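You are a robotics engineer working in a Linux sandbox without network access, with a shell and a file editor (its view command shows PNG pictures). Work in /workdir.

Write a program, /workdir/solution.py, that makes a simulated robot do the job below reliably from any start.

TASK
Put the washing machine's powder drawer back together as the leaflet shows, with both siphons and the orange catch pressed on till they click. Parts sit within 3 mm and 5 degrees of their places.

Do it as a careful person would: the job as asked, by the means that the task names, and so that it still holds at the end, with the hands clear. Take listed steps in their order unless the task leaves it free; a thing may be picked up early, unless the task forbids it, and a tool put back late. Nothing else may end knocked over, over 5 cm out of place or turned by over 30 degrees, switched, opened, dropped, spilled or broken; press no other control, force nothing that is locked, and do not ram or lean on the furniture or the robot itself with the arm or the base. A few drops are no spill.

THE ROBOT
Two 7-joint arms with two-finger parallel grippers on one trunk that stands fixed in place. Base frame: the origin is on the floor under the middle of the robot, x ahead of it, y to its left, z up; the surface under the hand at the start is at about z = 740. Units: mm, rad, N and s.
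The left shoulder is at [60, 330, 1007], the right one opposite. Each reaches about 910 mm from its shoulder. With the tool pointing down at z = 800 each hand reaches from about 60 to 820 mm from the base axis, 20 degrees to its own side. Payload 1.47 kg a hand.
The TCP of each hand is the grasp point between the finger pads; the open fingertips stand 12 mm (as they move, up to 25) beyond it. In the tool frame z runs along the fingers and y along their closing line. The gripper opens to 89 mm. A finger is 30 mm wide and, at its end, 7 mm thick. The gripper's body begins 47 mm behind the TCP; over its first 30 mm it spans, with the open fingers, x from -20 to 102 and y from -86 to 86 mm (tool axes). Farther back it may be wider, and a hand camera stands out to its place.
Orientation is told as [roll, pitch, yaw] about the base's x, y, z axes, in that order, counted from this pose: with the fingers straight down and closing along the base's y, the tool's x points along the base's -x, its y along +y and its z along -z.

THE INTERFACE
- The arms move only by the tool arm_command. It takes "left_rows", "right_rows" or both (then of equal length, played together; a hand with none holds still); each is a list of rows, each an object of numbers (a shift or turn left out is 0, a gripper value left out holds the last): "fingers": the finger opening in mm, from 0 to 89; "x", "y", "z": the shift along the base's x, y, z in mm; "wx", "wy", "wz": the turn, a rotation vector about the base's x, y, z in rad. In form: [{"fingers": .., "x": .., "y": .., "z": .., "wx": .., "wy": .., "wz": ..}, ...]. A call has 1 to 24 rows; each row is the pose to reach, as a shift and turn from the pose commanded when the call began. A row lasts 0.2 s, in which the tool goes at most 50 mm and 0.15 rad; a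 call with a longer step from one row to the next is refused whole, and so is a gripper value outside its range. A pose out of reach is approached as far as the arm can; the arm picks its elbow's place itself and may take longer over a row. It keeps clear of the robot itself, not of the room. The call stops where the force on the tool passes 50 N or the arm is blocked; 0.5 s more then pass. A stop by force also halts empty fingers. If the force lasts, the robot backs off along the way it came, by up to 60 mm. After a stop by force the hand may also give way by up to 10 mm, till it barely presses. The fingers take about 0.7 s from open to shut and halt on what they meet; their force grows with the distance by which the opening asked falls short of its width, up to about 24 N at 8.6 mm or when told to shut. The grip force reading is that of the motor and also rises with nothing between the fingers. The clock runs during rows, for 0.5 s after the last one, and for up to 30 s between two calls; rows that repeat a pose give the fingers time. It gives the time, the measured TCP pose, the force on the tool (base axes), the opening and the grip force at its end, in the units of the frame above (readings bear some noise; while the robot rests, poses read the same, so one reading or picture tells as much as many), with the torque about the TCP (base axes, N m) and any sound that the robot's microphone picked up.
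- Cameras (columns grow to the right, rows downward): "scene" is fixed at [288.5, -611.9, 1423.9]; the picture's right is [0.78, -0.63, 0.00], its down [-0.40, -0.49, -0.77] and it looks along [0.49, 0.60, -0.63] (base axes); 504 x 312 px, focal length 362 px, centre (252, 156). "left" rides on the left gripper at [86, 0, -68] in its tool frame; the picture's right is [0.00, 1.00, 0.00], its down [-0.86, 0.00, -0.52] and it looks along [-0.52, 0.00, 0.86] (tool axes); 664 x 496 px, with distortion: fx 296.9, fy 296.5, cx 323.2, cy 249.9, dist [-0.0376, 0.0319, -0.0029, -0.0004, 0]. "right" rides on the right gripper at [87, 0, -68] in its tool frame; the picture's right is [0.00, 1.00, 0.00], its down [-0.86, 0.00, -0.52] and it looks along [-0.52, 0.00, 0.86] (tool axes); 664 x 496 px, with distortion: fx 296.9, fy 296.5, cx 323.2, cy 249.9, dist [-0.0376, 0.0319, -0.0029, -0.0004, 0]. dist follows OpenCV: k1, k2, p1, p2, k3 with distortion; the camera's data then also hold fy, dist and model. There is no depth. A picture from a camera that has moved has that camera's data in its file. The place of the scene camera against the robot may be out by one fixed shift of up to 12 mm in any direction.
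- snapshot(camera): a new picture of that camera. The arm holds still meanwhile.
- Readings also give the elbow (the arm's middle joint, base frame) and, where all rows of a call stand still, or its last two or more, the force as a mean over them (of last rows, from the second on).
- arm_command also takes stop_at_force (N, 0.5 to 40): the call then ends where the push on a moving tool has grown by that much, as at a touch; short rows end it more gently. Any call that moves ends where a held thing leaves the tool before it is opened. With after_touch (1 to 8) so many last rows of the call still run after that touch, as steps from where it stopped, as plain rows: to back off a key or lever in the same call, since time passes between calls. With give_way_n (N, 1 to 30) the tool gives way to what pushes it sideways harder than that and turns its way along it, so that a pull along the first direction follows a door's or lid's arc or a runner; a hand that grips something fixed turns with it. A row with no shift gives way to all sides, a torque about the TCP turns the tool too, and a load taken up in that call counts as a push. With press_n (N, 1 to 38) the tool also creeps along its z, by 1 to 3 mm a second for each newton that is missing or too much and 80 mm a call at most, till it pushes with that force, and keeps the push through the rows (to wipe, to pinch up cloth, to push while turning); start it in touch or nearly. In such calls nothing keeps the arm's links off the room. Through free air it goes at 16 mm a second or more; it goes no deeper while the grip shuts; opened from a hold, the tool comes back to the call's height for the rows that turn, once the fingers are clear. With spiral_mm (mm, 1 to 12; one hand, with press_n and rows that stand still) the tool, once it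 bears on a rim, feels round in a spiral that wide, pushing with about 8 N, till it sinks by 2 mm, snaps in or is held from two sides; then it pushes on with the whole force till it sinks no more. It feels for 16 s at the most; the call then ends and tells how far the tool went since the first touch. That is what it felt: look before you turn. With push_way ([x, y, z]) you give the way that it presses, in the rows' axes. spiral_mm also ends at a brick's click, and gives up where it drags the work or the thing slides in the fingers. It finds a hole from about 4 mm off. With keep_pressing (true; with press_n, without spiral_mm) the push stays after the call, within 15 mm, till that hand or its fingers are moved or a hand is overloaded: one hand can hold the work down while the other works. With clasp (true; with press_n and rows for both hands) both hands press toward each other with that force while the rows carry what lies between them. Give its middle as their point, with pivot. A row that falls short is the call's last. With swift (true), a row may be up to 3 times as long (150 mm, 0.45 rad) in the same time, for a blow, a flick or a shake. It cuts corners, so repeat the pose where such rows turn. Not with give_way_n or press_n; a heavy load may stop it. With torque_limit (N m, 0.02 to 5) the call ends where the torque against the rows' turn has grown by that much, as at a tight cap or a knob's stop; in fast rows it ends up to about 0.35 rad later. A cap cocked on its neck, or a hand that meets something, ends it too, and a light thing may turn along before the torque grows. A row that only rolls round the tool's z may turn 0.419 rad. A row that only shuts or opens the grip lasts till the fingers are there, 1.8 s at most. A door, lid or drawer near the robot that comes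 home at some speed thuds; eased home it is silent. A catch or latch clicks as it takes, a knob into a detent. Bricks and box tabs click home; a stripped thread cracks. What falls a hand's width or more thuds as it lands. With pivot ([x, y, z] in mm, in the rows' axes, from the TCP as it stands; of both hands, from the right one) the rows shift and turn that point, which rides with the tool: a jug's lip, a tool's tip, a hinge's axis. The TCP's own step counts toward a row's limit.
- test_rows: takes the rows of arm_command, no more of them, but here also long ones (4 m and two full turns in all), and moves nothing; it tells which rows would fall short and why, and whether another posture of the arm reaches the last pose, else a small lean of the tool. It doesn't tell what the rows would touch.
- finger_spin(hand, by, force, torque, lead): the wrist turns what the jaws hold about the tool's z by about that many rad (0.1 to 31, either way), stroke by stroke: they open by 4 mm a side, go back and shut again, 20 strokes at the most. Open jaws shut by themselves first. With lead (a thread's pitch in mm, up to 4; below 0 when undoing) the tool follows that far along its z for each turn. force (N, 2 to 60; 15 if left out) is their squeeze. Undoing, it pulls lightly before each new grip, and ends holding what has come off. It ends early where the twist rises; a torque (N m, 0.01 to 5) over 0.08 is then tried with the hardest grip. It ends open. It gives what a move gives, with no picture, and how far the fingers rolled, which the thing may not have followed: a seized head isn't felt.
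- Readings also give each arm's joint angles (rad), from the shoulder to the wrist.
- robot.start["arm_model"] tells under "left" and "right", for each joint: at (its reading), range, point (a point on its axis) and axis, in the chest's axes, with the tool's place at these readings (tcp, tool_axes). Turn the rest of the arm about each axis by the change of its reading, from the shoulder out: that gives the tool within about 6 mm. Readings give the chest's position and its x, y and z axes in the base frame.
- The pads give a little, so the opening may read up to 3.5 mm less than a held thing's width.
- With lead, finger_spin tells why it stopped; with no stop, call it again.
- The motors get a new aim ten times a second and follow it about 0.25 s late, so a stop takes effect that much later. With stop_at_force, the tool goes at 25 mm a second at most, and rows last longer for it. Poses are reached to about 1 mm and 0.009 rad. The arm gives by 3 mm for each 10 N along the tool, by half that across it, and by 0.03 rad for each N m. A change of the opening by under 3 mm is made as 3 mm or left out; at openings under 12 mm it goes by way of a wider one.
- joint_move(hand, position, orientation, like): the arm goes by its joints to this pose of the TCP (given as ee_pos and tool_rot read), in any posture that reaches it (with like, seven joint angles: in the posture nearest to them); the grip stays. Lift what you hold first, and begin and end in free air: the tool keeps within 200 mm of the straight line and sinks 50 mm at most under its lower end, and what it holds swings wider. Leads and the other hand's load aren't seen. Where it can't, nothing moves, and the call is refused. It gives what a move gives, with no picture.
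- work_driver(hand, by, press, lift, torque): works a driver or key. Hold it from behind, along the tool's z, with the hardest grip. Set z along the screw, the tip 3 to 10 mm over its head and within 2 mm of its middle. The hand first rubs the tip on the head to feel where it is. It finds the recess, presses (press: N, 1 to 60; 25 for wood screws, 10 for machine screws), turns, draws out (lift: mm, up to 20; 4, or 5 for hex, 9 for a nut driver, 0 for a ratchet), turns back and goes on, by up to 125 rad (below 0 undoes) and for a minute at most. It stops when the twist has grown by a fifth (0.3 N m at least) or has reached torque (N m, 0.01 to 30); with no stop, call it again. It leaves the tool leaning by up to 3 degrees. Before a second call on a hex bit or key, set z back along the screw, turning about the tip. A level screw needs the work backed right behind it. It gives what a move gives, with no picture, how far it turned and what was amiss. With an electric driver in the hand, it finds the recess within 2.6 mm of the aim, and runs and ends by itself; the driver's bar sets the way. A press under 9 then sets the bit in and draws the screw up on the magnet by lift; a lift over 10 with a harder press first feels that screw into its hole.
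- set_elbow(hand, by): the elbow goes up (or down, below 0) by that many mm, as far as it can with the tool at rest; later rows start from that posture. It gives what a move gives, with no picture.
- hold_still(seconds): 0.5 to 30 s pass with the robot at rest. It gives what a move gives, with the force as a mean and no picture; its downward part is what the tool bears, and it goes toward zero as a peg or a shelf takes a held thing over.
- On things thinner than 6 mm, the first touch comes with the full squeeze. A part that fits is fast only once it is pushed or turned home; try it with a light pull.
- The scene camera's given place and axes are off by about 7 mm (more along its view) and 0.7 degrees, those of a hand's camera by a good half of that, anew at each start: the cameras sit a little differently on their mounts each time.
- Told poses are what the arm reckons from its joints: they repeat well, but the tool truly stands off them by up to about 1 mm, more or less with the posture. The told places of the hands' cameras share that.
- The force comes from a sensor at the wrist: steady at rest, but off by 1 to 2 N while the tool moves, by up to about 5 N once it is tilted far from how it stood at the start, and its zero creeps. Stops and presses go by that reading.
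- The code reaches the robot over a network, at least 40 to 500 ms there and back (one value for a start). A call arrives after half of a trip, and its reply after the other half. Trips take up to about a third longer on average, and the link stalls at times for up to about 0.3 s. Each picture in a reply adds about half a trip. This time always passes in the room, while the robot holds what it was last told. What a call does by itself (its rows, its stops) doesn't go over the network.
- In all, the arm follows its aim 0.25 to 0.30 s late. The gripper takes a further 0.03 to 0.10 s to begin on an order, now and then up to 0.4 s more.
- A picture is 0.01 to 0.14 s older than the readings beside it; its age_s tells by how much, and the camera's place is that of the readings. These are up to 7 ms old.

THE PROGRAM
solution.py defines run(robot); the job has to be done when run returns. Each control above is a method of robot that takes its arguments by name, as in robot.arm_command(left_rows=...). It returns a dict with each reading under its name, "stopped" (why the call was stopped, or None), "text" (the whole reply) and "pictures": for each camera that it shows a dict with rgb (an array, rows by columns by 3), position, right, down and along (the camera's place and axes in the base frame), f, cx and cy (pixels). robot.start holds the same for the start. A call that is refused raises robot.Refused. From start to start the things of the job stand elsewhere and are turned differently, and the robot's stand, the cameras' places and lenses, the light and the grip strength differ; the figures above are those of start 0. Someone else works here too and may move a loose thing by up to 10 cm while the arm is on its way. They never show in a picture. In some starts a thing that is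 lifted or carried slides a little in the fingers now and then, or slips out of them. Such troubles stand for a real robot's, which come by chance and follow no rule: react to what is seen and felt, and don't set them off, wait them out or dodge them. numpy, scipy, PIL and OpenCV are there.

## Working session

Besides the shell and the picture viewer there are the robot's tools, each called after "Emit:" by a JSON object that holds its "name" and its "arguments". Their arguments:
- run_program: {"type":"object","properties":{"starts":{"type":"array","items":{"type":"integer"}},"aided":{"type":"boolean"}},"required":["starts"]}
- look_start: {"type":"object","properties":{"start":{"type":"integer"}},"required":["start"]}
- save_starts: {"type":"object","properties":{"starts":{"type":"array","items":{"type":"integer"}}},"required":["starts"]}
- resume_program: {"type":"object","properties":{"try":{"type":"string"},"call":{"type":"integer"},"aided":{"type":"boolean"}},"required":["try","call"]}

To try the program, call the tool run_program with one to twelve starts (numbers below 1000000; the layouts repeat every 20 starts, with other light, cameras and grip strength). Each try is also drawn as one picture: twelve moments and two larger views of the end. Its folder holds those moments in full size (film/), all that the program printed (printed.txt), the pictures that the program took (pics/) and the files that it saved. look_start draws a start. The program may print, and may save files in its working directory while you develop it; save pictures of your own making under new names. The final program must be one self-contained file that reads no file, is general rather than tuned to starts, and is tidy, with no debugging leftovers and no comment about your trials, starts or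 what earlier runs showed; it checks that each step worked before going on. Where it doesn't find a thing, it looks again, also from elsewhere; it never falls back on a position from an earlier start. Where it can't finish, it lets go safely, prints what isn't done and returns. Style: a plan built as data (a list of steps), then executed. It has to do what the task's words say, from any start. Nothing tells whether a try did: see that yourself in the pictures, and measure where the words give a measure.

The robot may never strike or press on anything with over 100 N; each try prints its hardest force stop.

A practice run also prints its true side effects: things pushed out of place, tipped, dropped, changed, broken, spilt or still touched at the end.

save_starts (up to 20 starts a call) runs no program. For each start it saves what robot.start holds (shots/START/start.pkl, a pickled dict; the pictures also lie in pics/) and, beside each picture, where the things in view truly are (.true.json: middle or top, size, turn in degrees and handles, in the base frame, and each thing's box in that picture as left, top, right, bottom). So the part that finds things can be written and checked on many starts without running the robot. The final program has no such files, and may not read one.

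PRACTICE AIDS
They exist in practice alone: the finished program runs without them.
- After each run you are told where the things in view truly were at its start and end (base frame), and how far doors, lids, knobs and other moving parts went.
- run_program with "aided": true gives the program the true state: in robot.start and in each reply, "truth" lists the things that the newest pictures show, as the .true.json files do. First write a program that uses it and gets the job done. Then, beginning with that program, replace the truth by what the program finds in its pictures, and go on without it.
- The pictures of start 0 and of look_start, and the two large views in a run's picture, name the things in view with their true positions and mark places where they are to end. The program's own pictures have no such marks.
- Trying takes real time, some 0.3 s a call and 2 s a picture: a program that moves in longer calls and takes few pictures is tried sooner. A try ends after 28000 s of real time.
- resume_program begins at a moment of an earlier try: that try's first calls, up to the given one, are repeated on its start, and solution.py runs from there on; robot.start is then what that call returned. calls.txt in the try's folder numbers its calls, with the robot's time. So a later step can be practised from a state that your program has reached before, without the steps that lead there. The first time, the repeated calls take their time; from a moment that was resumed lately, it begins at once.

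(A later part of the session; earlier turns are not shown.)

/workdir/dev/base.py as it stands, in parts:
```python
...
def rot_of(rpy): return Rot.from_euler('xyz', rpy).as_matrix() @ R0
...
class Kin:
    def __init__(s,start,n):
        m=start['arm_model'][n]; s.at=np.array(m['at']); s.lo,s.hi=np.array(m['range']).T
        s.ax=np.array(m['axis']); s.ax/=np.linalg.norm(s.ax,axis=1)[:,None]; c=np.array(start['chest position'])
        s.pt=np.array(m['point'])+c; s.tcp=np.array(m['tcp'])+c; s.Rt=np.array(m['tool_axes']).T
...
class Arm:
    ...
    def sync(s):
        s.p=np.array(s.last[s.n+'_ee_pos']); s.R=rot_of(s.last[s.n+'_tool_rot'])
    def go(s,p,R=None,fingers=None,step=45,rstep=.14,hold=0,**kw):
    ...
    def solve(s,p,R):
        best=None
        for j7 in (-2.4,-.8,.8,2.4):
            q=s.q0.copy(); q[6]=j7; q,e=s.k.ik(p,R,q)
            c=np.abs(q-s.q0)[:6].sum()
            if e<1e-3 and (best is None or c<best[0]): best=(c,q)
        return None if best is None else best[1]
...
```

View /tmp/a.png

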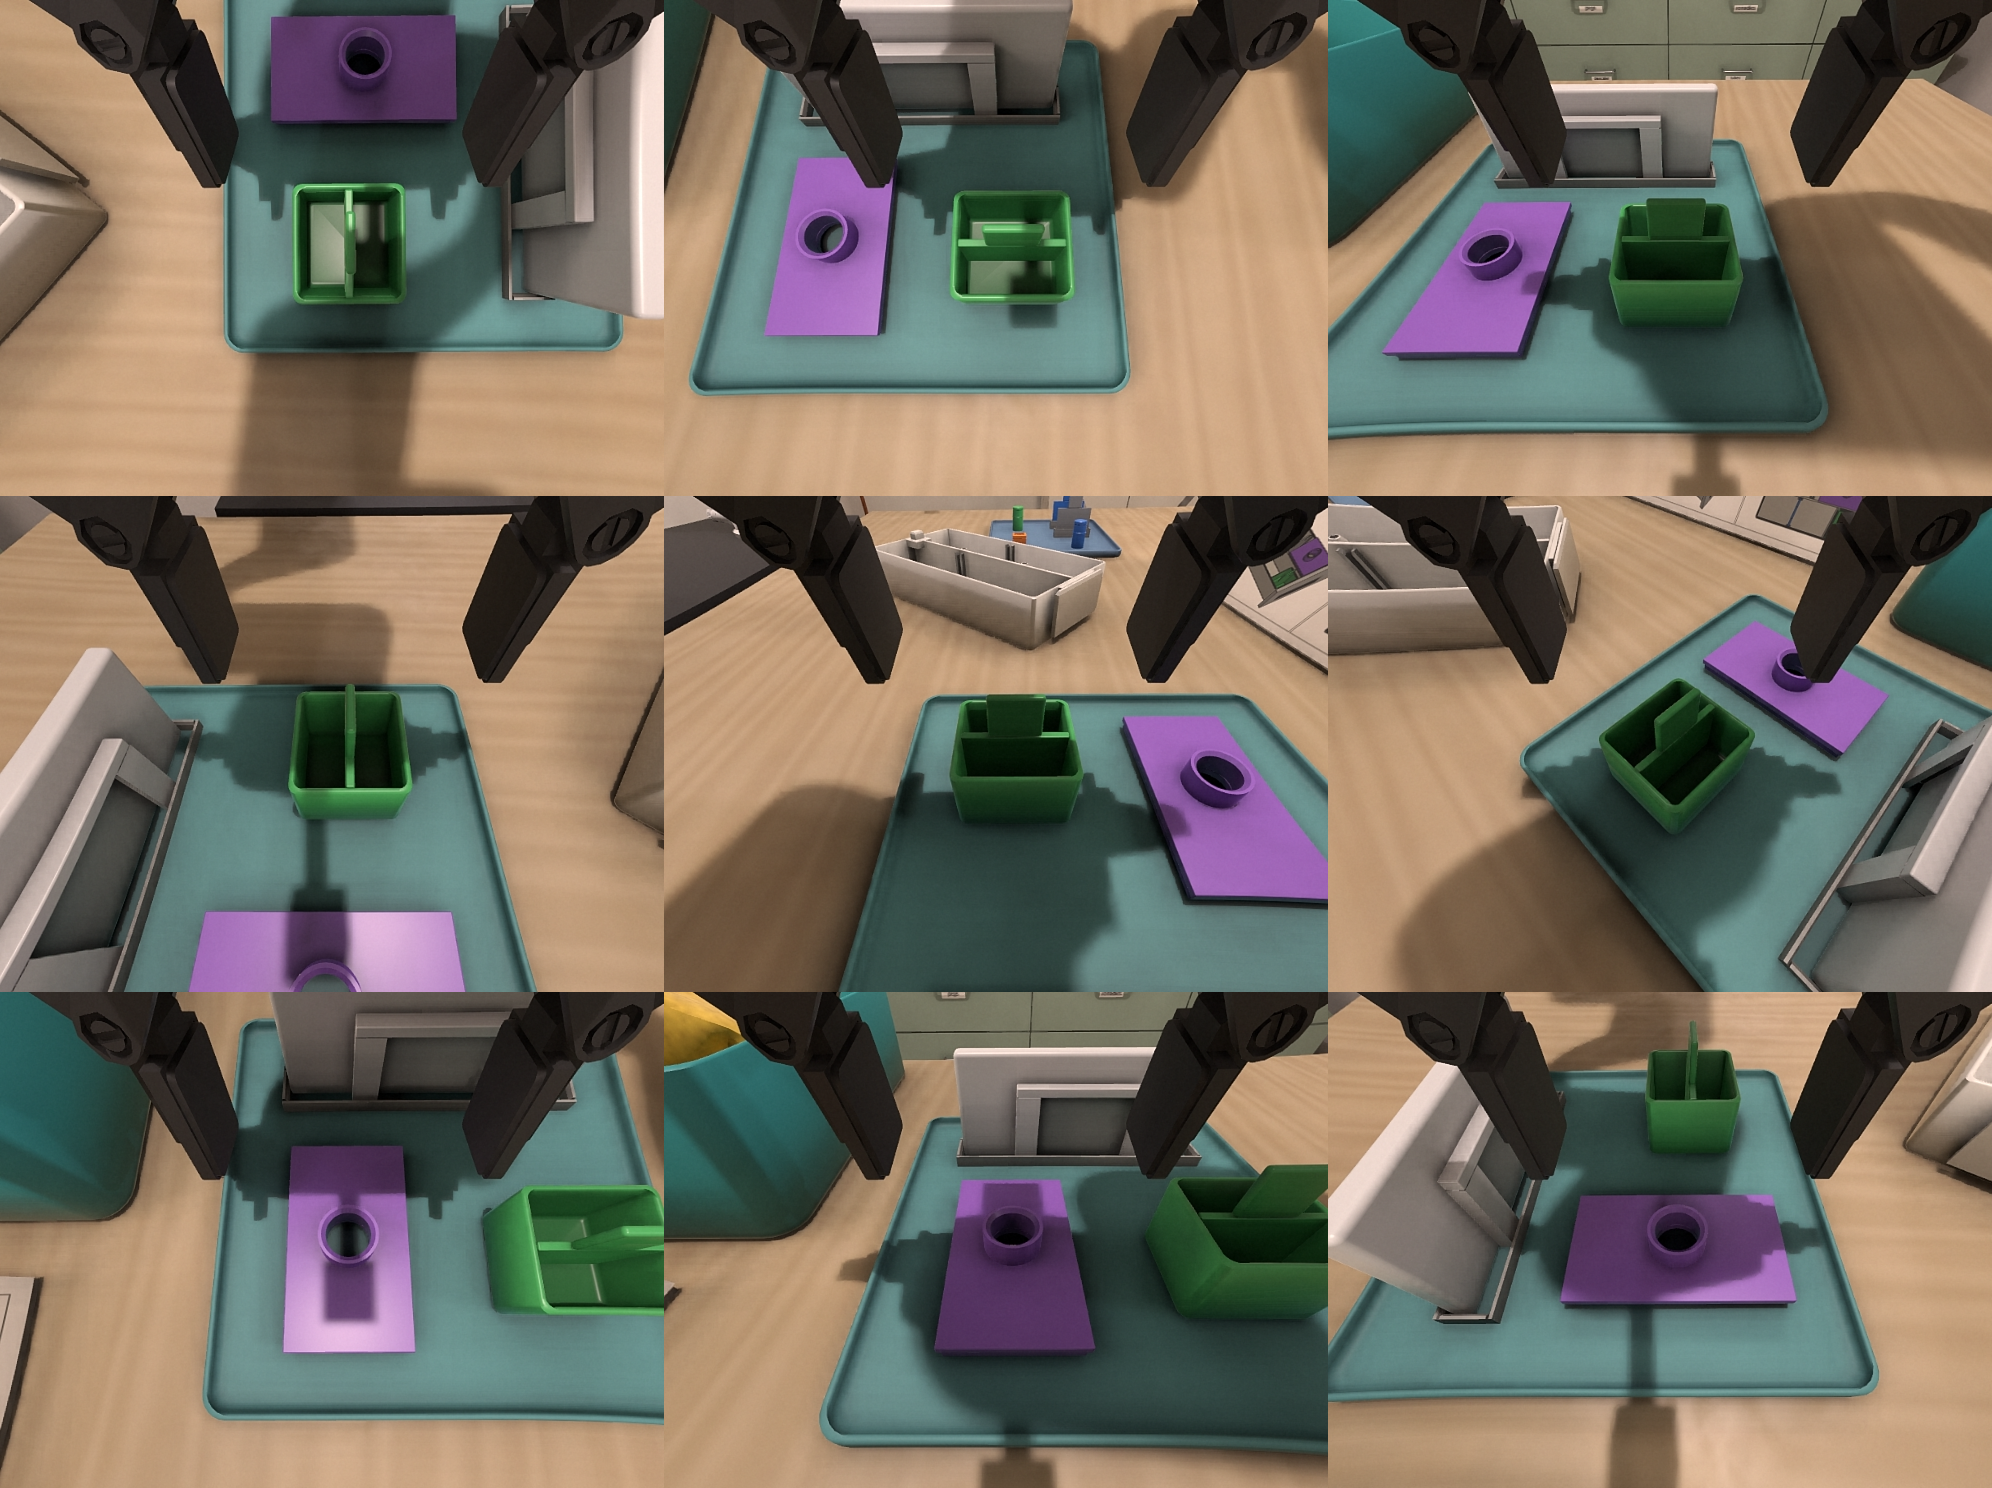

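View /tmp/b.png

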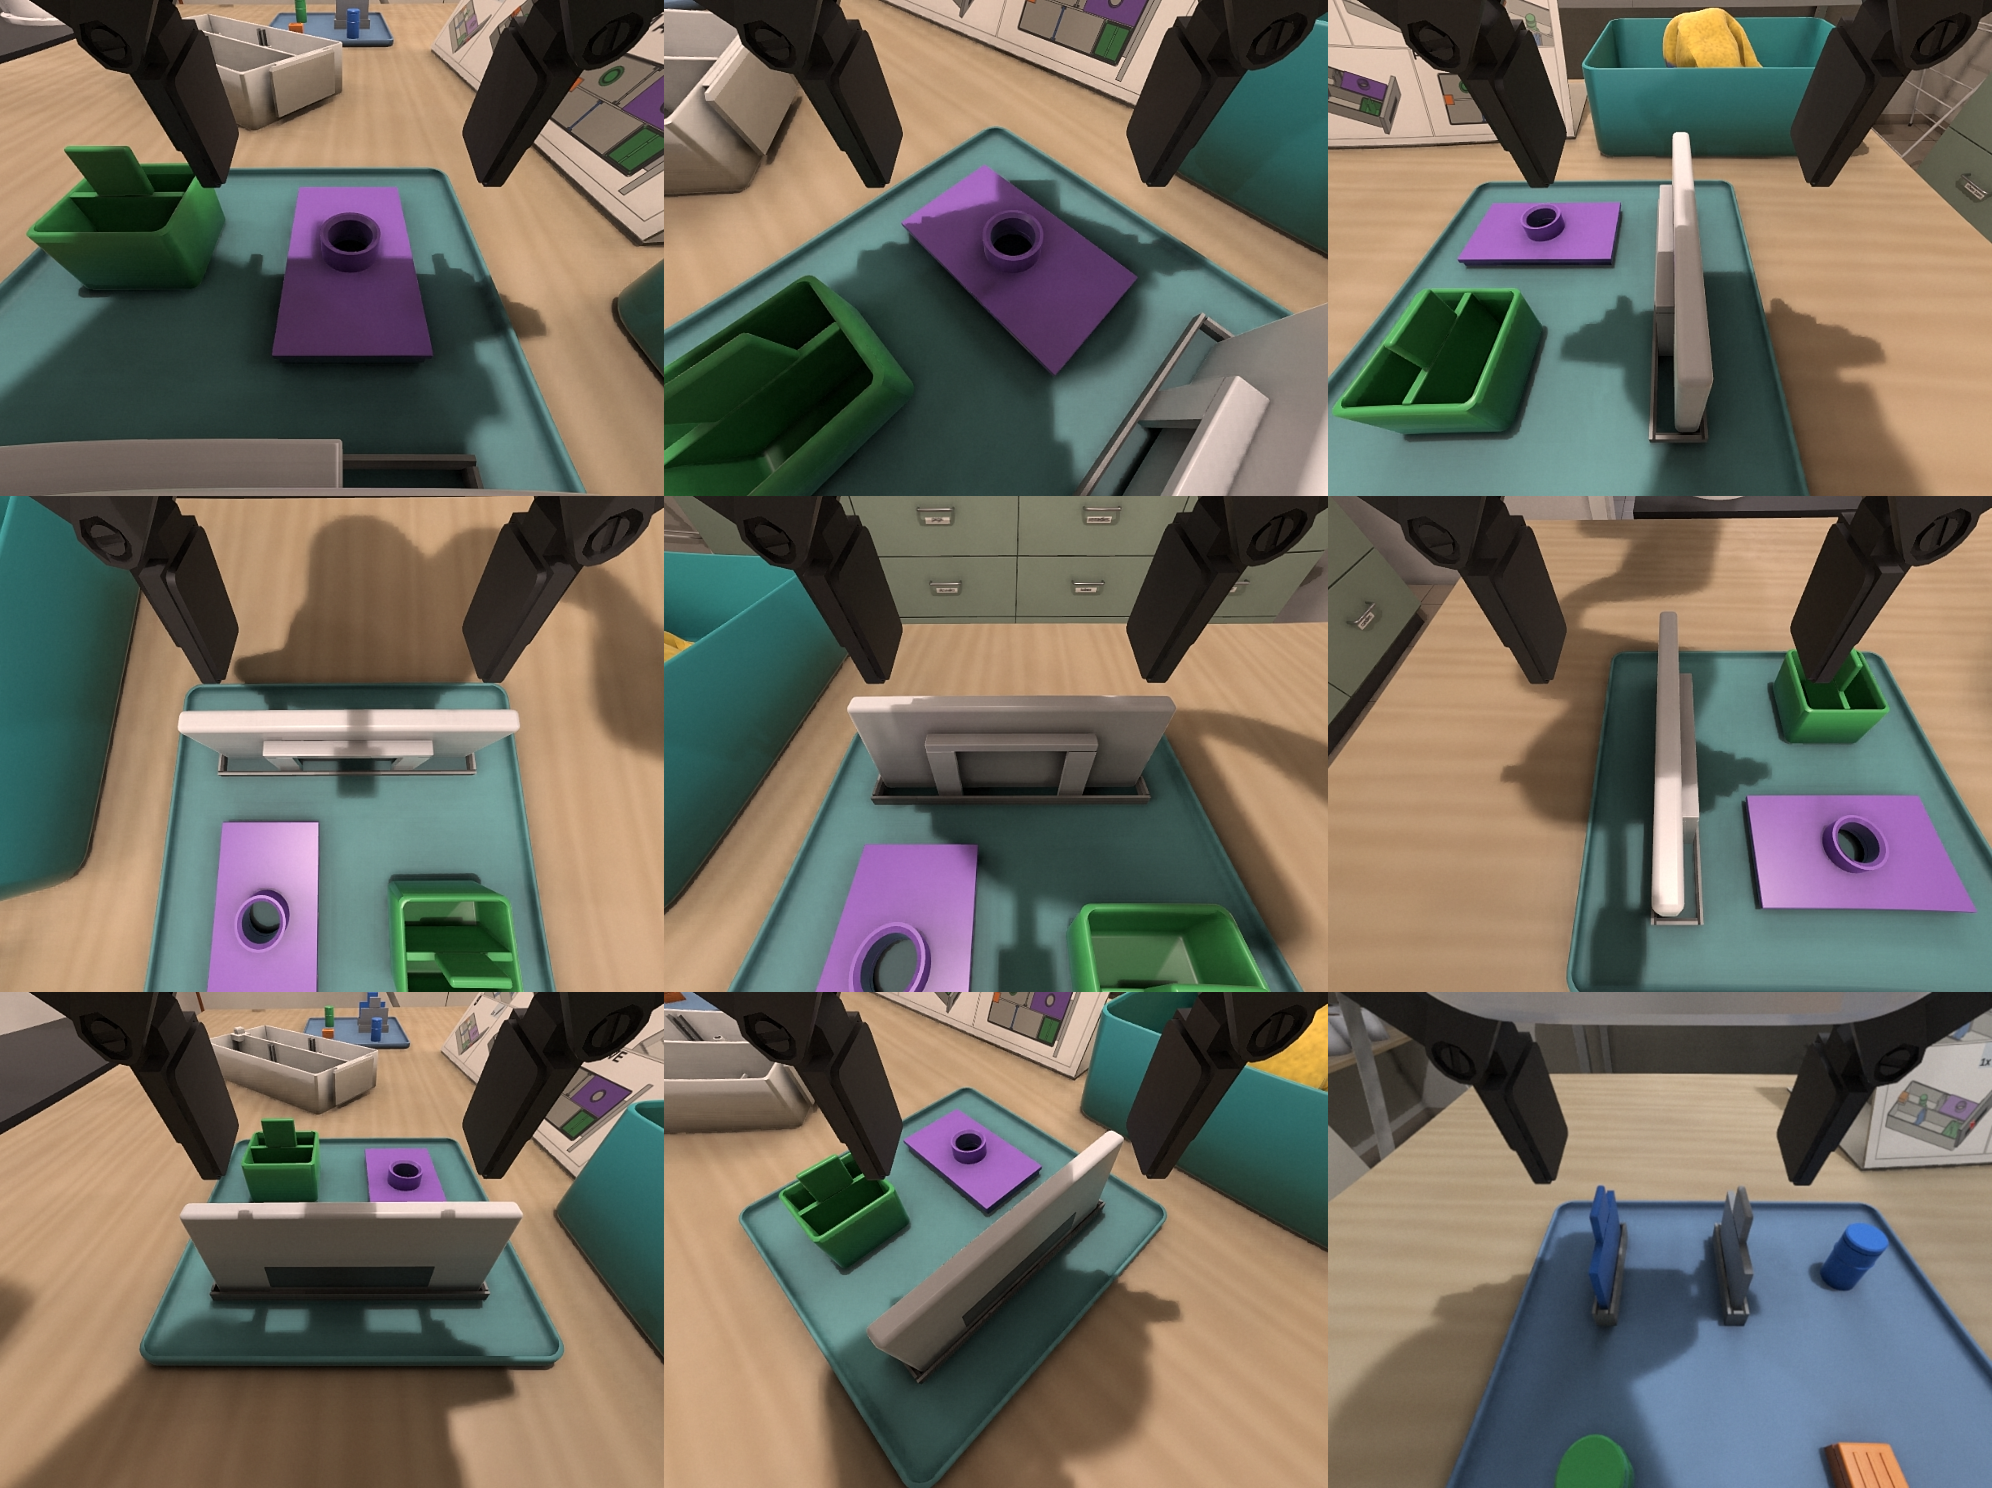

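View /tmp/c.png

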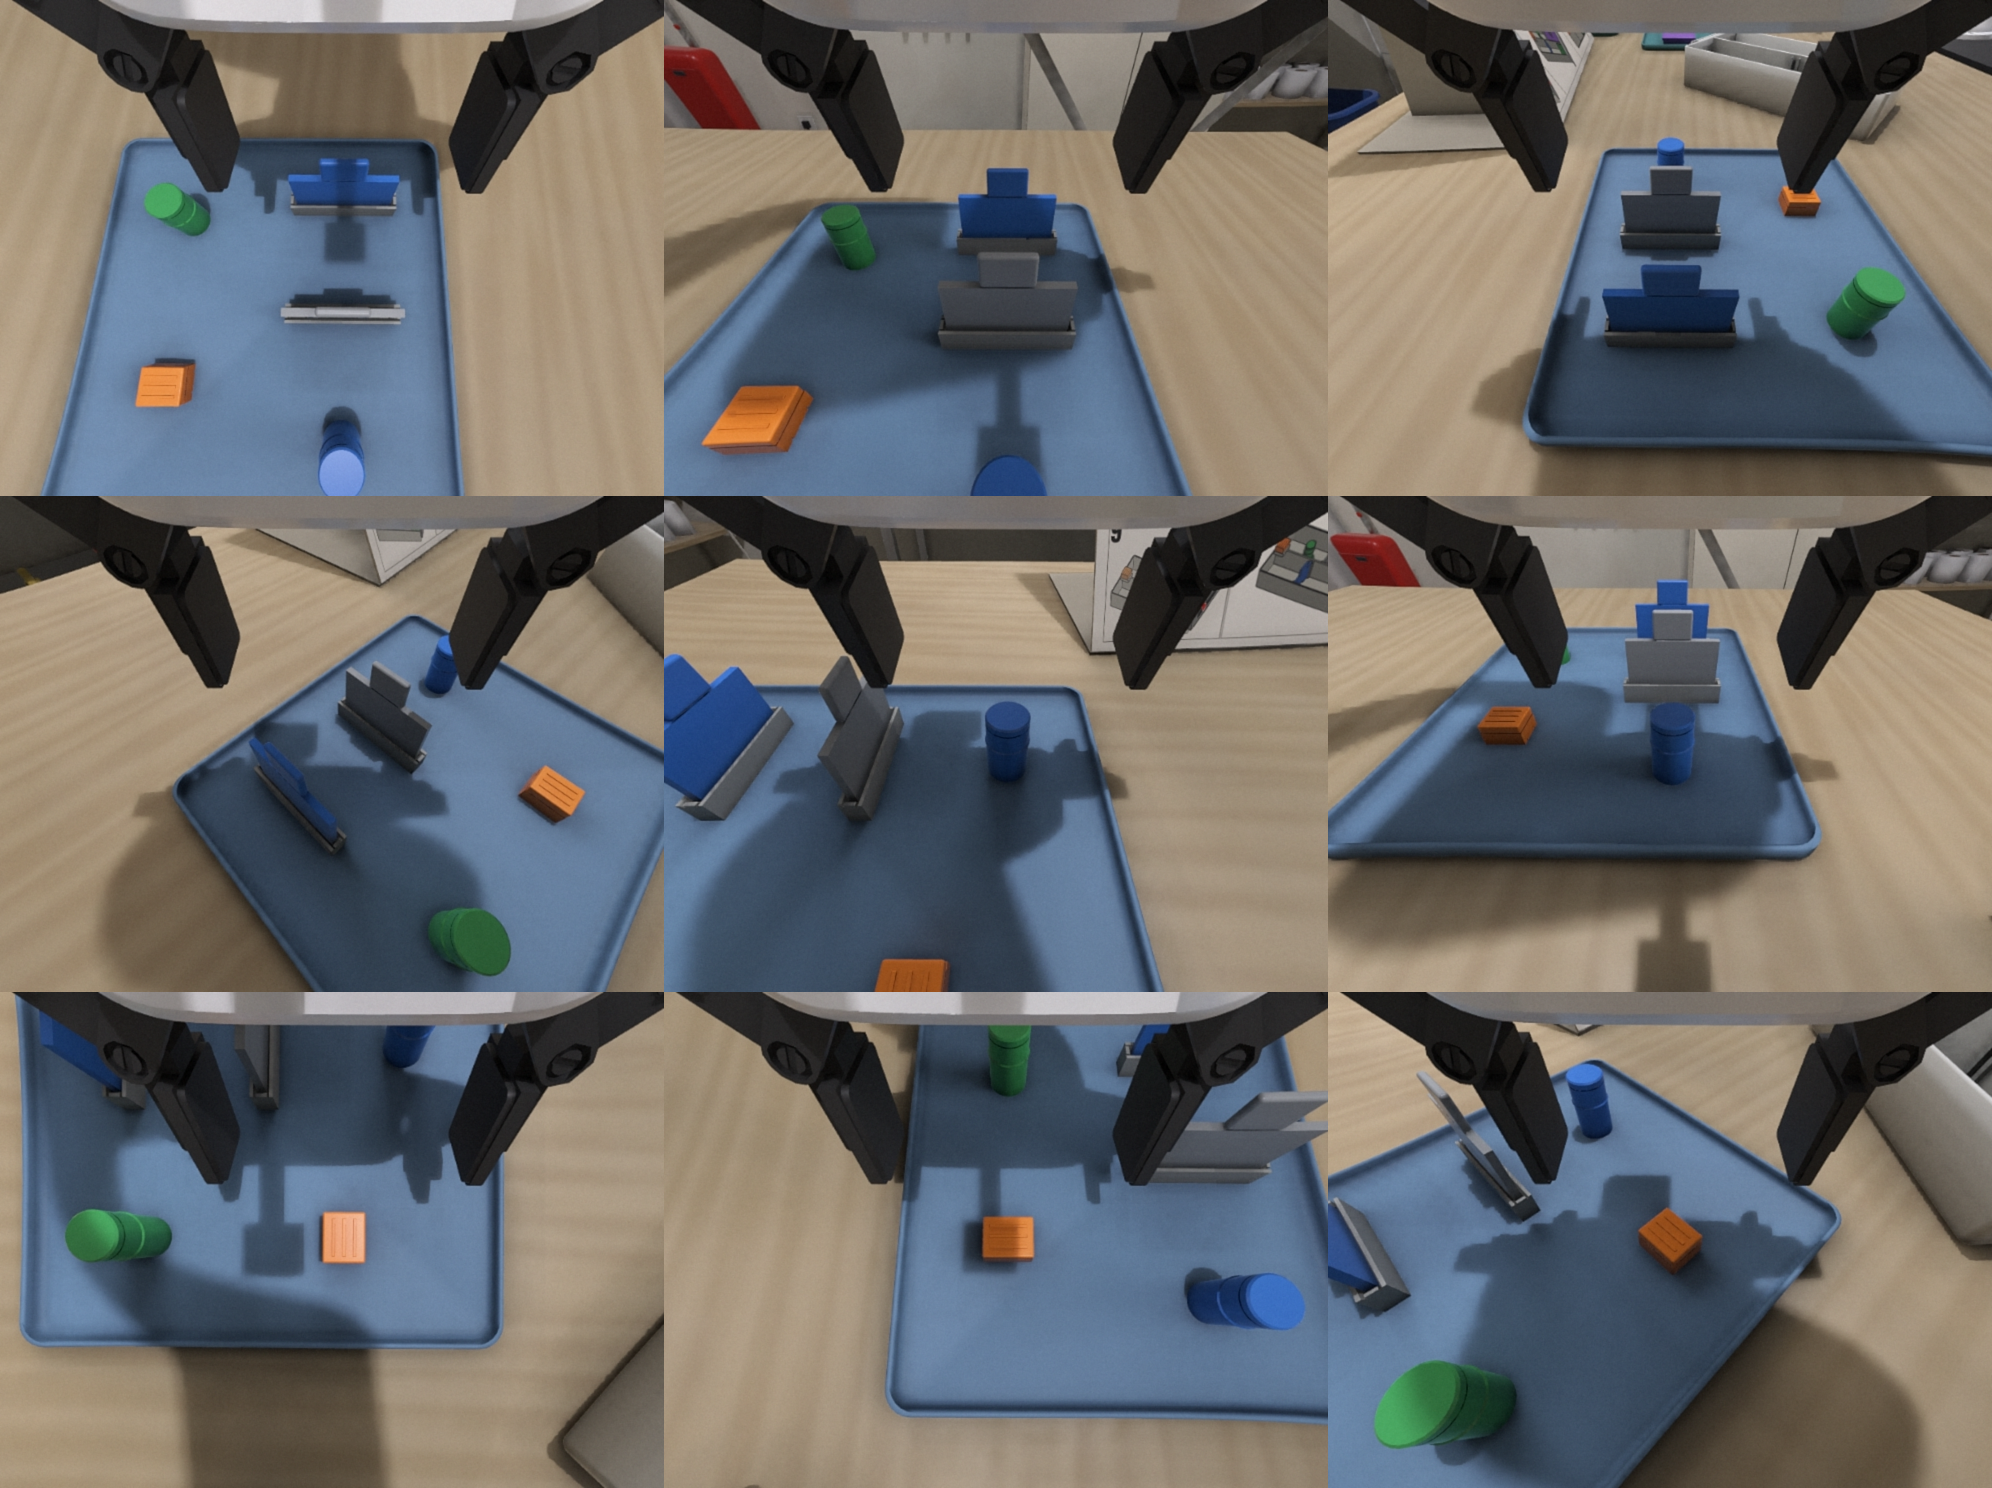

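```bash
cd /workdir; cat > dev/vis.py <<'E'
import numpy as np, cv2, pickle
from scipy.spatial.transform import Rotation as Rot
def rv(w): return Rot.from_rotvec(w).as_matrix()
def pose(R=np.eye(3),t=(0,0,0)):
    T=np.eye(4); T[:3,:3]=R; T[:3,3]=t; return T
def twist(v): return pose(rv(v[3:]),v[:3])
def planar(x,y,z,a): return pose(rv([0,0,a]),(x,y,z))
def ap(T,P): return P@T[:3,:3].T+T[:3,3]
inv=np.linalg.inv
def outline(x0,x1,y0,y1,r,step):
    P,N=[],[]
    cs=np.array([[x1-r,y1-r],[x0+r,y1-r],[x0+r,y0+r],[x1-r,y0+r]])
    for k in range(4):
        n=int(r*1.57/step*2+.63)
        a=(k+(np.arange(n)+.5)/max(n,1))*np.pi/2; u=np.c_[np.cos(a),np.sin(a)]
        P.append(cs[k]+r*u); N.append(u)
        u=np.array([np.cos((k+1)*np.pi/2),np.sin((k+1)*np.pi/2)]).round(); d=cs[(k+1)%4]-cs[k]
        n=int(np.abs(d).sum()/step+.63); t=(np.arange(n)+.5)/max(n,1)
        P.append(cs[k]+r*u+t[:,None]*d); N.append(np.tile(u,(n,1)))
    return np.vstack(P),np.vstack(N),cs
class Shape:
    def __init__(s,step=3): s.step=step; s.rows=[]; s.boxes=[]
    def add(s,P,n1,n2,smooth=0):
        s.rows.append(np.hstack([P,np.broadcast_to(n1,P.shape),np.broadcast_to(n2,P.shape),np.full((len(P),1),smooth)]))
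    def loop(s,x0,x1,y0,y1,z,r=0,up=1,out=1):
        P,N,_=outline(x0,x1,y0,y1,r,s.step)
        s.add(np.c_[P,np.full(len(P),z)],[0,0,up],np.c_[N*out,np.zeros(len(P))])
    def prism(s,x0,x1,y0,y1,z0,z1,r=0,wall=0,floor=0,foot=True):
        s.loop(x0,x1,y0,y1,z1,r)
        if foot: s.loop(x0,x1,y0,y1,z0,r,-1)
        cs=outline(x0,x1,y0,y1,r,s.step)[2]; n=int((z1-z0)/s.step+.63); z=z0+(np.arange(n)+.5)/max(n,1)*(z1-z0)
        m=8 if r else 1
        for k in range(4*m):
            u=lambda j: np.array([np.cos(j*np.pi/2/m),np.sin(j*np.pi/2/m),0])
            s.add(np.c_[np.tile(cs[k//m]+r*u(k+.5)[:2],(n,1)),z],u(k),u(k+1),r>0)
        if wall:
            s.loop(x0+wall,x1-wall,y0+wall,y1-wall,z1,max(r-wall,0),1,-1)
        if wall and r<(x1-x0)/4:
            c=r*.3
            s.boxes+=[(x0,x0+wall,y0+c,y1-c,z0,z1),(x1-wall,x1,y0+c,y1-c,z0,z1),(x0+c,x1-c,y0,y0+wall,z0,z1),(x0+c,x1-c,y1-wall,y1,z0,z1),(x0+c,x1-c,y0+c,y1-c,z0,z0+floor)]
        elif r:
            s.boxes+=[(x0+a*r,x1-a*r,y0+b*r,y1-b*r,z0,z1) for a,b in((.04,.72),(.3,.3),(.72,.04))]
        else: s.boxes.append((x0,x1,y0,y1,z0,z1))
        return s
    def cyl(s,x,y,r,z0,z1,**k): return s.prism(x-r,x+r,y-r,y+r,z0,z1,r,**k)
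    def ring(s,x,y,r,z): s.loop(x-r,x+r,y-r,y+r,z,r)
    def done(s):
        E=np.vstack(s.rows); s.P,s.n1,s.n2,s.smooth=E[:,:3],E[:,3:6],E[:,6:9],E[:,9]>0
        B=np.array(s.boxes,float); s.lo,s.hi=B[:,::2],B[:,1::2]
        s.t=np.cross(s.n1,s.n2); s.t/=np.linalg.norm(s.t,axis=1)[:,None]
        ins=lambda Q: ((Q[:,None]>s.lo)&(Q[:,None]<s.hi)).all(2).any(1)
        a,b,c=ins(s.P+.3*(s.n1-s.n2)),ins(s.P+.3*(s.n2-s.n1)),ins(s.P+.3*(s.n1+s.n2))
        s.real=~((a!=b)&~c)&~(a&b&c); s.lift=np.where((c&a)[:,None],s.n2-s.n1,np.where((c&b)[:,None],s.n1-s.n2,s.n1+s.n2))*.25
        return s
    def blocks(s,eye,Q):
        d=(Q-eye)[:,None]; d=np.where(np.abs(d)<1e-9,1e-9,d)
        a,b=(s.lo-eye)/d,(s.hi-eye)/d
        t0,t1=np.minimum(a,b).max(2),np.maximum(a,b).min(2)
        return ((t0<t1)&(t0<1)&(t1>0)).any(1)
    def seen(s,eye):
        v=eye-s.P; f1,f2=(v*s.n1).sum(1)>0,(v*s.n2).sum(1)>0
        i=np.flatnonzero(s.real&np.where(s.smooth,f1!=f2,f1|f2))
        return i[~s.blocks(eye,s.P[i]+s.lift[i])]
class View:
    def __init__(s,pic):
        s.rgb=pic['rgb']; s.T=pose(np.array([pic['right'],pic['down'],pic['along']]).T,pic['position'])
        u,_,vt=np.linalg.svd(s.T[:3,:3]); s.T[:3,:3]=u@vt
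        s.f=np.array([pic['f'],pic.get('fy',pic['f'])]); s.c=np.array([pic['cx'],pic['cy']]); s.k=pic.get('dist',np.zeros(5))
        s.img=cv2.GaussianBlur(s.rgb.astype(np.float32),(0,0),.6)
    def px(s,C,fs=1):
        z=np.maximum(C[:,2],1e-3); x,y=C[:,0]/z,C[:,1]/z; r=np.minimum(x*x+y*y,3); k1,k2,p1,p2,k3=s.k
        g=1+r*(k1+r*(k2+r*k3))
        return np.c_[x*g+2*p1*x*y+p2*(r+2*x*x),y*g+2*p2*x*y+p1*(r+2*y*y)]*s.f*fs+s.c
    def ray(s,uv):
        n=cv2.undistortPoints(np.array(uv,float).reshape(-1,1,2),np.array([[s.f[0],0,s.c[0]],[0,s.f[1],s.c[1]],[0,0,1]]),np.array(s.k,float))[:,0]
        return np.c_[n,np.ones(len(n))]
    def sample(s,uv,img=None):
        uv=uv.astype(np.float32); return cv2.remap(s.img if img is None else img,uv[...,0],uv[...,1],cv2.INTER_CUBIC,borderMode=cv2.BORDER_REPLICATE)
    def edges(s,uv,n,sig):
        L=int(sig*2.5+2); o=np.arange(-L,L+.1,.5); t=n[:,::-1]*[1,-1]
        I=sum(s.sample(uv[:,None]+o[:,None]*n[:,None]+k*t[:,None]) for k in(-1.2,0,1.2))/3
        g=np.linalg.norm(I[:,2:]-I[:,:-2],axis=2); o=o[1:-1]
        gm,g0,gp=g[:,:-2],g[:,1:-1],g[:,2:]; pk=(g0>gm)&(g0>=gp)
        pos=o[1:-1]+.25*(gm-gp)/np.minimum(gm-2*g0+gp,-1e-6)*pk
        sc=pk*np.minimum(g0,25)*np.exp(-pos**2/2/sig**2); j=sc.argmax(1); r=np.arange(len(j))
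        return pos[r,j],np.clip((g0[r,j]-2)/10,0,1)*(sc[r,j]>.3)
E
cat > dev/fitgeo.py <<'E'
import sys; sys.path.insert(0,'/workdir/dev')
from vis import *
from base import rot_of
from PIL import Image
def load(f):
    V=[]
    for tag,n,pic,last,p,R in pickle.load(open(f,'rb')):
        v=View(pic); v.tag=tag; v.n=n; v.tool=pose(rot_of(last[n+'_tool_rot']),last[n+'_ee_pos']); v.cmd=pose(R,p); v.last=last; v.d=np.zeros(6); V.append(v)
    for n in('left','right'):
        vs=[v for v in V if v.n==n]
        if not vs: continue
        m=np.median([v.img for v in vs],0).max(2)<62; m[:290]=0
        if n=='left': m[455:]=1
        m=cv2.dilate(m.astype(np.uint8),np.ones((11,11),np.uint8))
        for v in vs: v.mask=m
    return V
def camT(v,p): return v.T@twist(v.d)@twist([p[f'{v.n[0]}c{i}']*(1 if i<3 else .01) for i in range(6)])
def objT(p,o): return planar(p[o+'X'],p[o+'Y'],p[o+'Z'],np.radians(p[o+'A']))
def corr(v,p,sh,o,sig,others=()):
    M=inv(camT(v,p))@objT(p,o); eye=inv(M)[:3,3]; i=sh.seen(eye)
    for s2,o2 in others:
        if o2!=o:
            K=inv(objT(p,o2))@objT(p,o); i=i[~s2.blocks(ap(K,eye),ap(K,sh.P[i]+sh.lift[i]))]
    C=ap(M,sh.P[i]); uv=v.px(C,p[v.n[0]+'f']); ok=(C[:,2]>30)&(uv>6).all(1)&(uv<[657,489]).all(1); i,uv=i[ok],uv[ok]
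    t=v.px(ap(M,sh.P[i]+sh.t[i]),p[v.n[0]+'f'])-uv; l=np.linalg.norm(t,axis=1)
    ok=(v.mask[uv[:,1].astype(int),uv[:,0].astype(int)]==0)&(l>.3); i,uv,t,l=i[ok],uv[ok],t[ok],l[ok]
    if len(i)==0: return None
    n=t[:,::-1]*[1,-1]/l[:,None]; d,w=v.edges(uv,n,sig)
    return i,uv+d[:,None]*n,n,w,uv
def fit(V,p,makers,free,sigs,pv=(0,0),prior={},quiet=False):
    for sig in sigs:
        S={o:m(p) for o,m in makers.items()}; oth=[(s,o) for o,s in S.items()]
        C=[(v,o,c) for v in V for o in S if (c:=corr(v,p,S[o],o,sig,oth)) is not None]
        def res(p,S,C): return np.concatenate([((v.px(ap(inv(camT(v,p))@objT(p,o),S[o].P[c[0]]),p[v.n[0]+'f'])-c[1])*c[2]).sum(1) for v,o,c in C])
        r=res(p,S,C); w=np.concatenate([c[3] for _,_,c in C]); J=[]
        for k in free:
            q=dict(p); q[k]+=1e-4; geo=not(k[-1] in 'XYZA' or k[1]=='c' and k[2:].isdigit() or k in('lf','rf'))
            J.append((res(q,{o:m(q) for o,m in makers.items()} if geo else S,C)-r)/1e-4)
        lam=[1/prior.get(k,5)**2 for k in free]; x0=[0]*len(free)
        if pv[0]:
            for v in V:
                m=np.concatenate([np.full(len(c[0]),u is v) for u,_,c in C]); Cv=[c for c in C if c[0] is v]
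                for j in range(6):
                    col=np.zeros(len(r))
                    if Cv: v.d[j]+=1e-5; col[m]=(res(p,S,Cv)-r[m])/1e-5; v.d[j]-=1e-5
                    J.append(col); lam.append(10/pv[j//3]**2); x0.append(v.d[j])
        J=np.array(J).T; lam=np.array(lam); x=np.zeros(len(lam)); x0=np.array(x0)
        for _ in range(4):
            W=w/(1+((r+J@x)/(sig*.4))**2); H=J.T@(J*W[:,None])+np.diag(lam); x=-np.linalg.solve(H,J.T@(W*r)+lam*x0)
        for k,d in zip(free,x): p[k]+=d
        if pv[0]:
            for v,d in zip(V,x[len(free):].reshape(-1,6)): v.d+=d
    if not quiet: print('n',len(r),'median',np.median(np.abs((r+J@x)[w>.5])).round(3),' '.join(f'{k}={p[k]:.{4 if k[1:]=="f" else 2}f}' for k in free))
def draw(v,p,makers,box=None,sc=2,rot=0):
    S={o:m(p) for o,m in makers.items()}; oth=[(s,o) for o,s in S.items()]
    im=cv2.resize(v.rgb,None,fx=sc,fy=sc,interpolation=cv2.INTER_CUBIC); U=[]
    for o in S:
        c=corr(v,p,S[o],o,1,oth)
        if c is None: continue
        U.append(c[4])
        for a,w in zip(c[4],c[3]): cv2.circle(im,tuple(((a+.5)*sc*16-8).astype(int)),14,(255,0,0) if w>.3 else (255,255,0),-1,cv2.LINE_AA,4)
    if box=='auto':
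        U=np.vstack(U); a=np.maximum(U.min(0)-8,0); b=U.max(0)+8; box=(a[0],a[1],b[0],b[1])
    if box: im=im[int(box[1]*sc):int(box[3]*sc),int(box[0]*sc):int(box[2]*sc)]
    return im[::-1,::-1] if rot else im
def sheet(ims,f,W=1800):
    x=y=h=0; pl=[]
    for im in ims:
        if x+im.shape[1]>W: x=0;y+=h;h=0
        pl.append((x,y,im)); x+=im.shape[1]+4; h=max(h,im.shape[0]+4)
    O=np.zeros((y+h,max(a+i.shape[1] for a,_,i in pl),3),np.uint8)
    for a,b,im in pl: O[b:b+im.shape[0],a:a+im.shape[1]]=im
    Image.fromarray(O).save(f)
def tri(V,p,o,obs):
    A=np.zeros((3,3));b=np.zeros(3)
    for k,uv in obs:
        T=inv(objT(p,o))@camT(V[k],p); d=T[:3,:3]@V[k].ray([uv])[0]; d/=np.linalg.norm(d); M=np.eye(3)-np.outer(d,d); A+=M; b+=M@T[:3,3]
    return np.linalg.solve(A,b).round(1)
def rect(v,p,o,O,ex,ey,W,H,sc=6,grid=5):
    gx,gy=np.meshgrid(np.arange(W*sc)/sc,np.arange(H*sc)/sc); P=np.array(O)+gx[...,None]*ex+gy[...,None]*ey
    im=v.sample(v.px(ap(inv(camT(v,p))@objT(p,o),P.reshape(-1,3)),p[v.n[0]+'f']).reshape(*gx.shape,2),v.rgb).copy()
    for i in range(0,W,grid):
        for j in range(0,H,grid): im[j*sc,i*sc]=(255,0,0)
    for i in range(0,W,grid*2): cv2.putText(im,str(int(round((np.array(O)+i*np.array(ex))@np.abs(ex)))),(i*sc,10),0,.35,(255,255,0)); im[12:18,i*sc]=(255,255,0)
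    for j in range(grid*2,H,grid*2): cv2.putText(im,str(int(round((np.array(O)+j*np.array(ey))@np.abs(ey)))),(6,j*sc+4),0,.35,(255,255,0)); im[j*sc,:6]=(255,255,0)
    return im
E
cat > /tmp/t1.py <<'E'
import sys; sys.path.insert(0,'/workdir/dev')
from fitgeo import *
V=load('runs/005_start4/out.pkl')
p={f'{a}c{i}':0. for a in 'lr' for i in range(6)}; p.update(lf=1.,rf=1.,dX=506.,dY=-13.5,dZ=740.,dA=-40.)
T=lambda *o: print(tri(V,p,'d',o))
T((0,(377,337)),(1,(1076-664,182)),(2,(1572-1328,153)),(3,(381,699-496)),(4,(929-664,677-496)),(5,(1579-1328,793-496)))
T((0,(371,489)),(1,(1283-664,182)),(3,(374,881-496)),(4,(1137-664,680-496)),(5,(1569-1328,581-496)),(8,(1577-1328,1230-992)))
T((0,(179,217)),(3,(160,543-496)),(5,(1762-1328,912-496)),(2,(1776-1328,292)))
T((0,(459,217)),(3,(469,543-496)),(5,(1520-1328,912-496)),(2,(1504-1328,292)))
T((9,(177,268)),(11,(1781-1328,242)),(8,(1795-1328,1032-992)),(6,(192,1412-992)))
T((9,(455,268)),(11,(1506-1328,242)),(8,(1484-1328,1030-992)),(6,(437,1412-992)))
E
python3 /tmp/t1.py
```

```text
[-60.7  33.3  41.4]
[40.5 33.1 39.3]
[-124.1  -62.6   51.8]
[-124.1   66.9   49.2]
[125.1 -65.2  49.8]
[125.6  65.   51.1]
```

```bash
cd /workdir; cat > dev/g1.py <<'E'
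import sys; sys.path.insert(0,'/workdir/dev')
from fitgeo import *
V=load('runs/005_start4/out.pkl')
p={f'{a}c{i}':0. for a in 'lr' for i in range(6)}; p.update(lf=1.,rf=1.,dX=506.,dY=-13.5,dZ=740.,dA=-40.)
p.update(hl=125.,hw=65.,h=50.,wall=2.5,mid=1.2,midh=50.,gx=-61.,gy=32.,bx=40.,by=32.,pr=4.,ph=40.,pi=3.,rr=15.,fl=3.,br=10.,bh=6.)
def drawer(p):
    s=Shape(4); g=type('G',(),p)
    s.prism(-g.hl,g.hl,-g.hw,g.hw,0,g.h,5,g.wall,g.fl,foot=False)
    s.prism(-100,g.hl-g.wall,-g.mid,g.mid,g.fl,g.midh,foot=False)
    for x,y in((g.gx,g.gy),(g.bx,g.by)):
        s.step=1.5; s.cyl(x,y,g.pr,g.bh,g.ph,foot=False); s.ring(x,y,g.pi,g.ph); s.step=3; s.ring(x,y,g.rr,g.fl)
    return s.done()
if __name__=='__main__':
    D=[v for v in V if v.tag=='drawer']; M={'d':drawer}; cam=[f'rc{i}' for i in range(6)]
    fit(D,p,M,cam+['dX','dY','dA'],[5,4,3,3,2,2])
    geo='hl hw h wall mid midh gx gy bx by pr ph pi rr fl'.split()
    fit(D,p,M,cam+['dX','dY','dA']+geo,[2,2,1.5,1.5,1,1])
    fit(D,p,M,cam+['dX','dY','dA','rf']+geo,[1.5,1.5,1,1,.8,.8],pv=(.7,.003))
    print(np.array([v.d for v in D]).std(0))
    pickle.dump((p,[v.d for v in V]),open('/tmp/p1.pkl','wb'))
    sheet([draw(V[k],p,M,'auto',1.5) for k in(4,7,14,17)],'/tmp/a.png')
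E
time python3 dev/g1.py
```

```text
n 10381 median 0.795 rc0=1.73 rc1=0.45 rc2=0.56 rc3=-0.19 rc4=1.21 rc5=-0.22 dX=506.96 dY=-13.46 dA=-39.92Traceback (most recent call last):
  File "/workdir/dev/g1.py", line 17, in <module>
    fit(D,p,M,cam+['dX','dY','dA']+geo,[2,2,1.5,1.5,1,1])
    ~~~^^^^^^^^^^^^^^^^^^^^^^^^^^^^^^^^^^^^^^^^^^^^^^^^^^
  File "/workdir/dev/fitgeo.py", line 37, in fit
    q=dict(p); q[k]+=1e-4; geo=not(k[-1] in 'XYZA' or k[1]=='c' and k[2:].isdigit() or k in('lf','rf'))
                                                      ~^^^
IndexError: string index out of range

real	0m2.974s
user	0m2.267s
sys	0m0.615s
```

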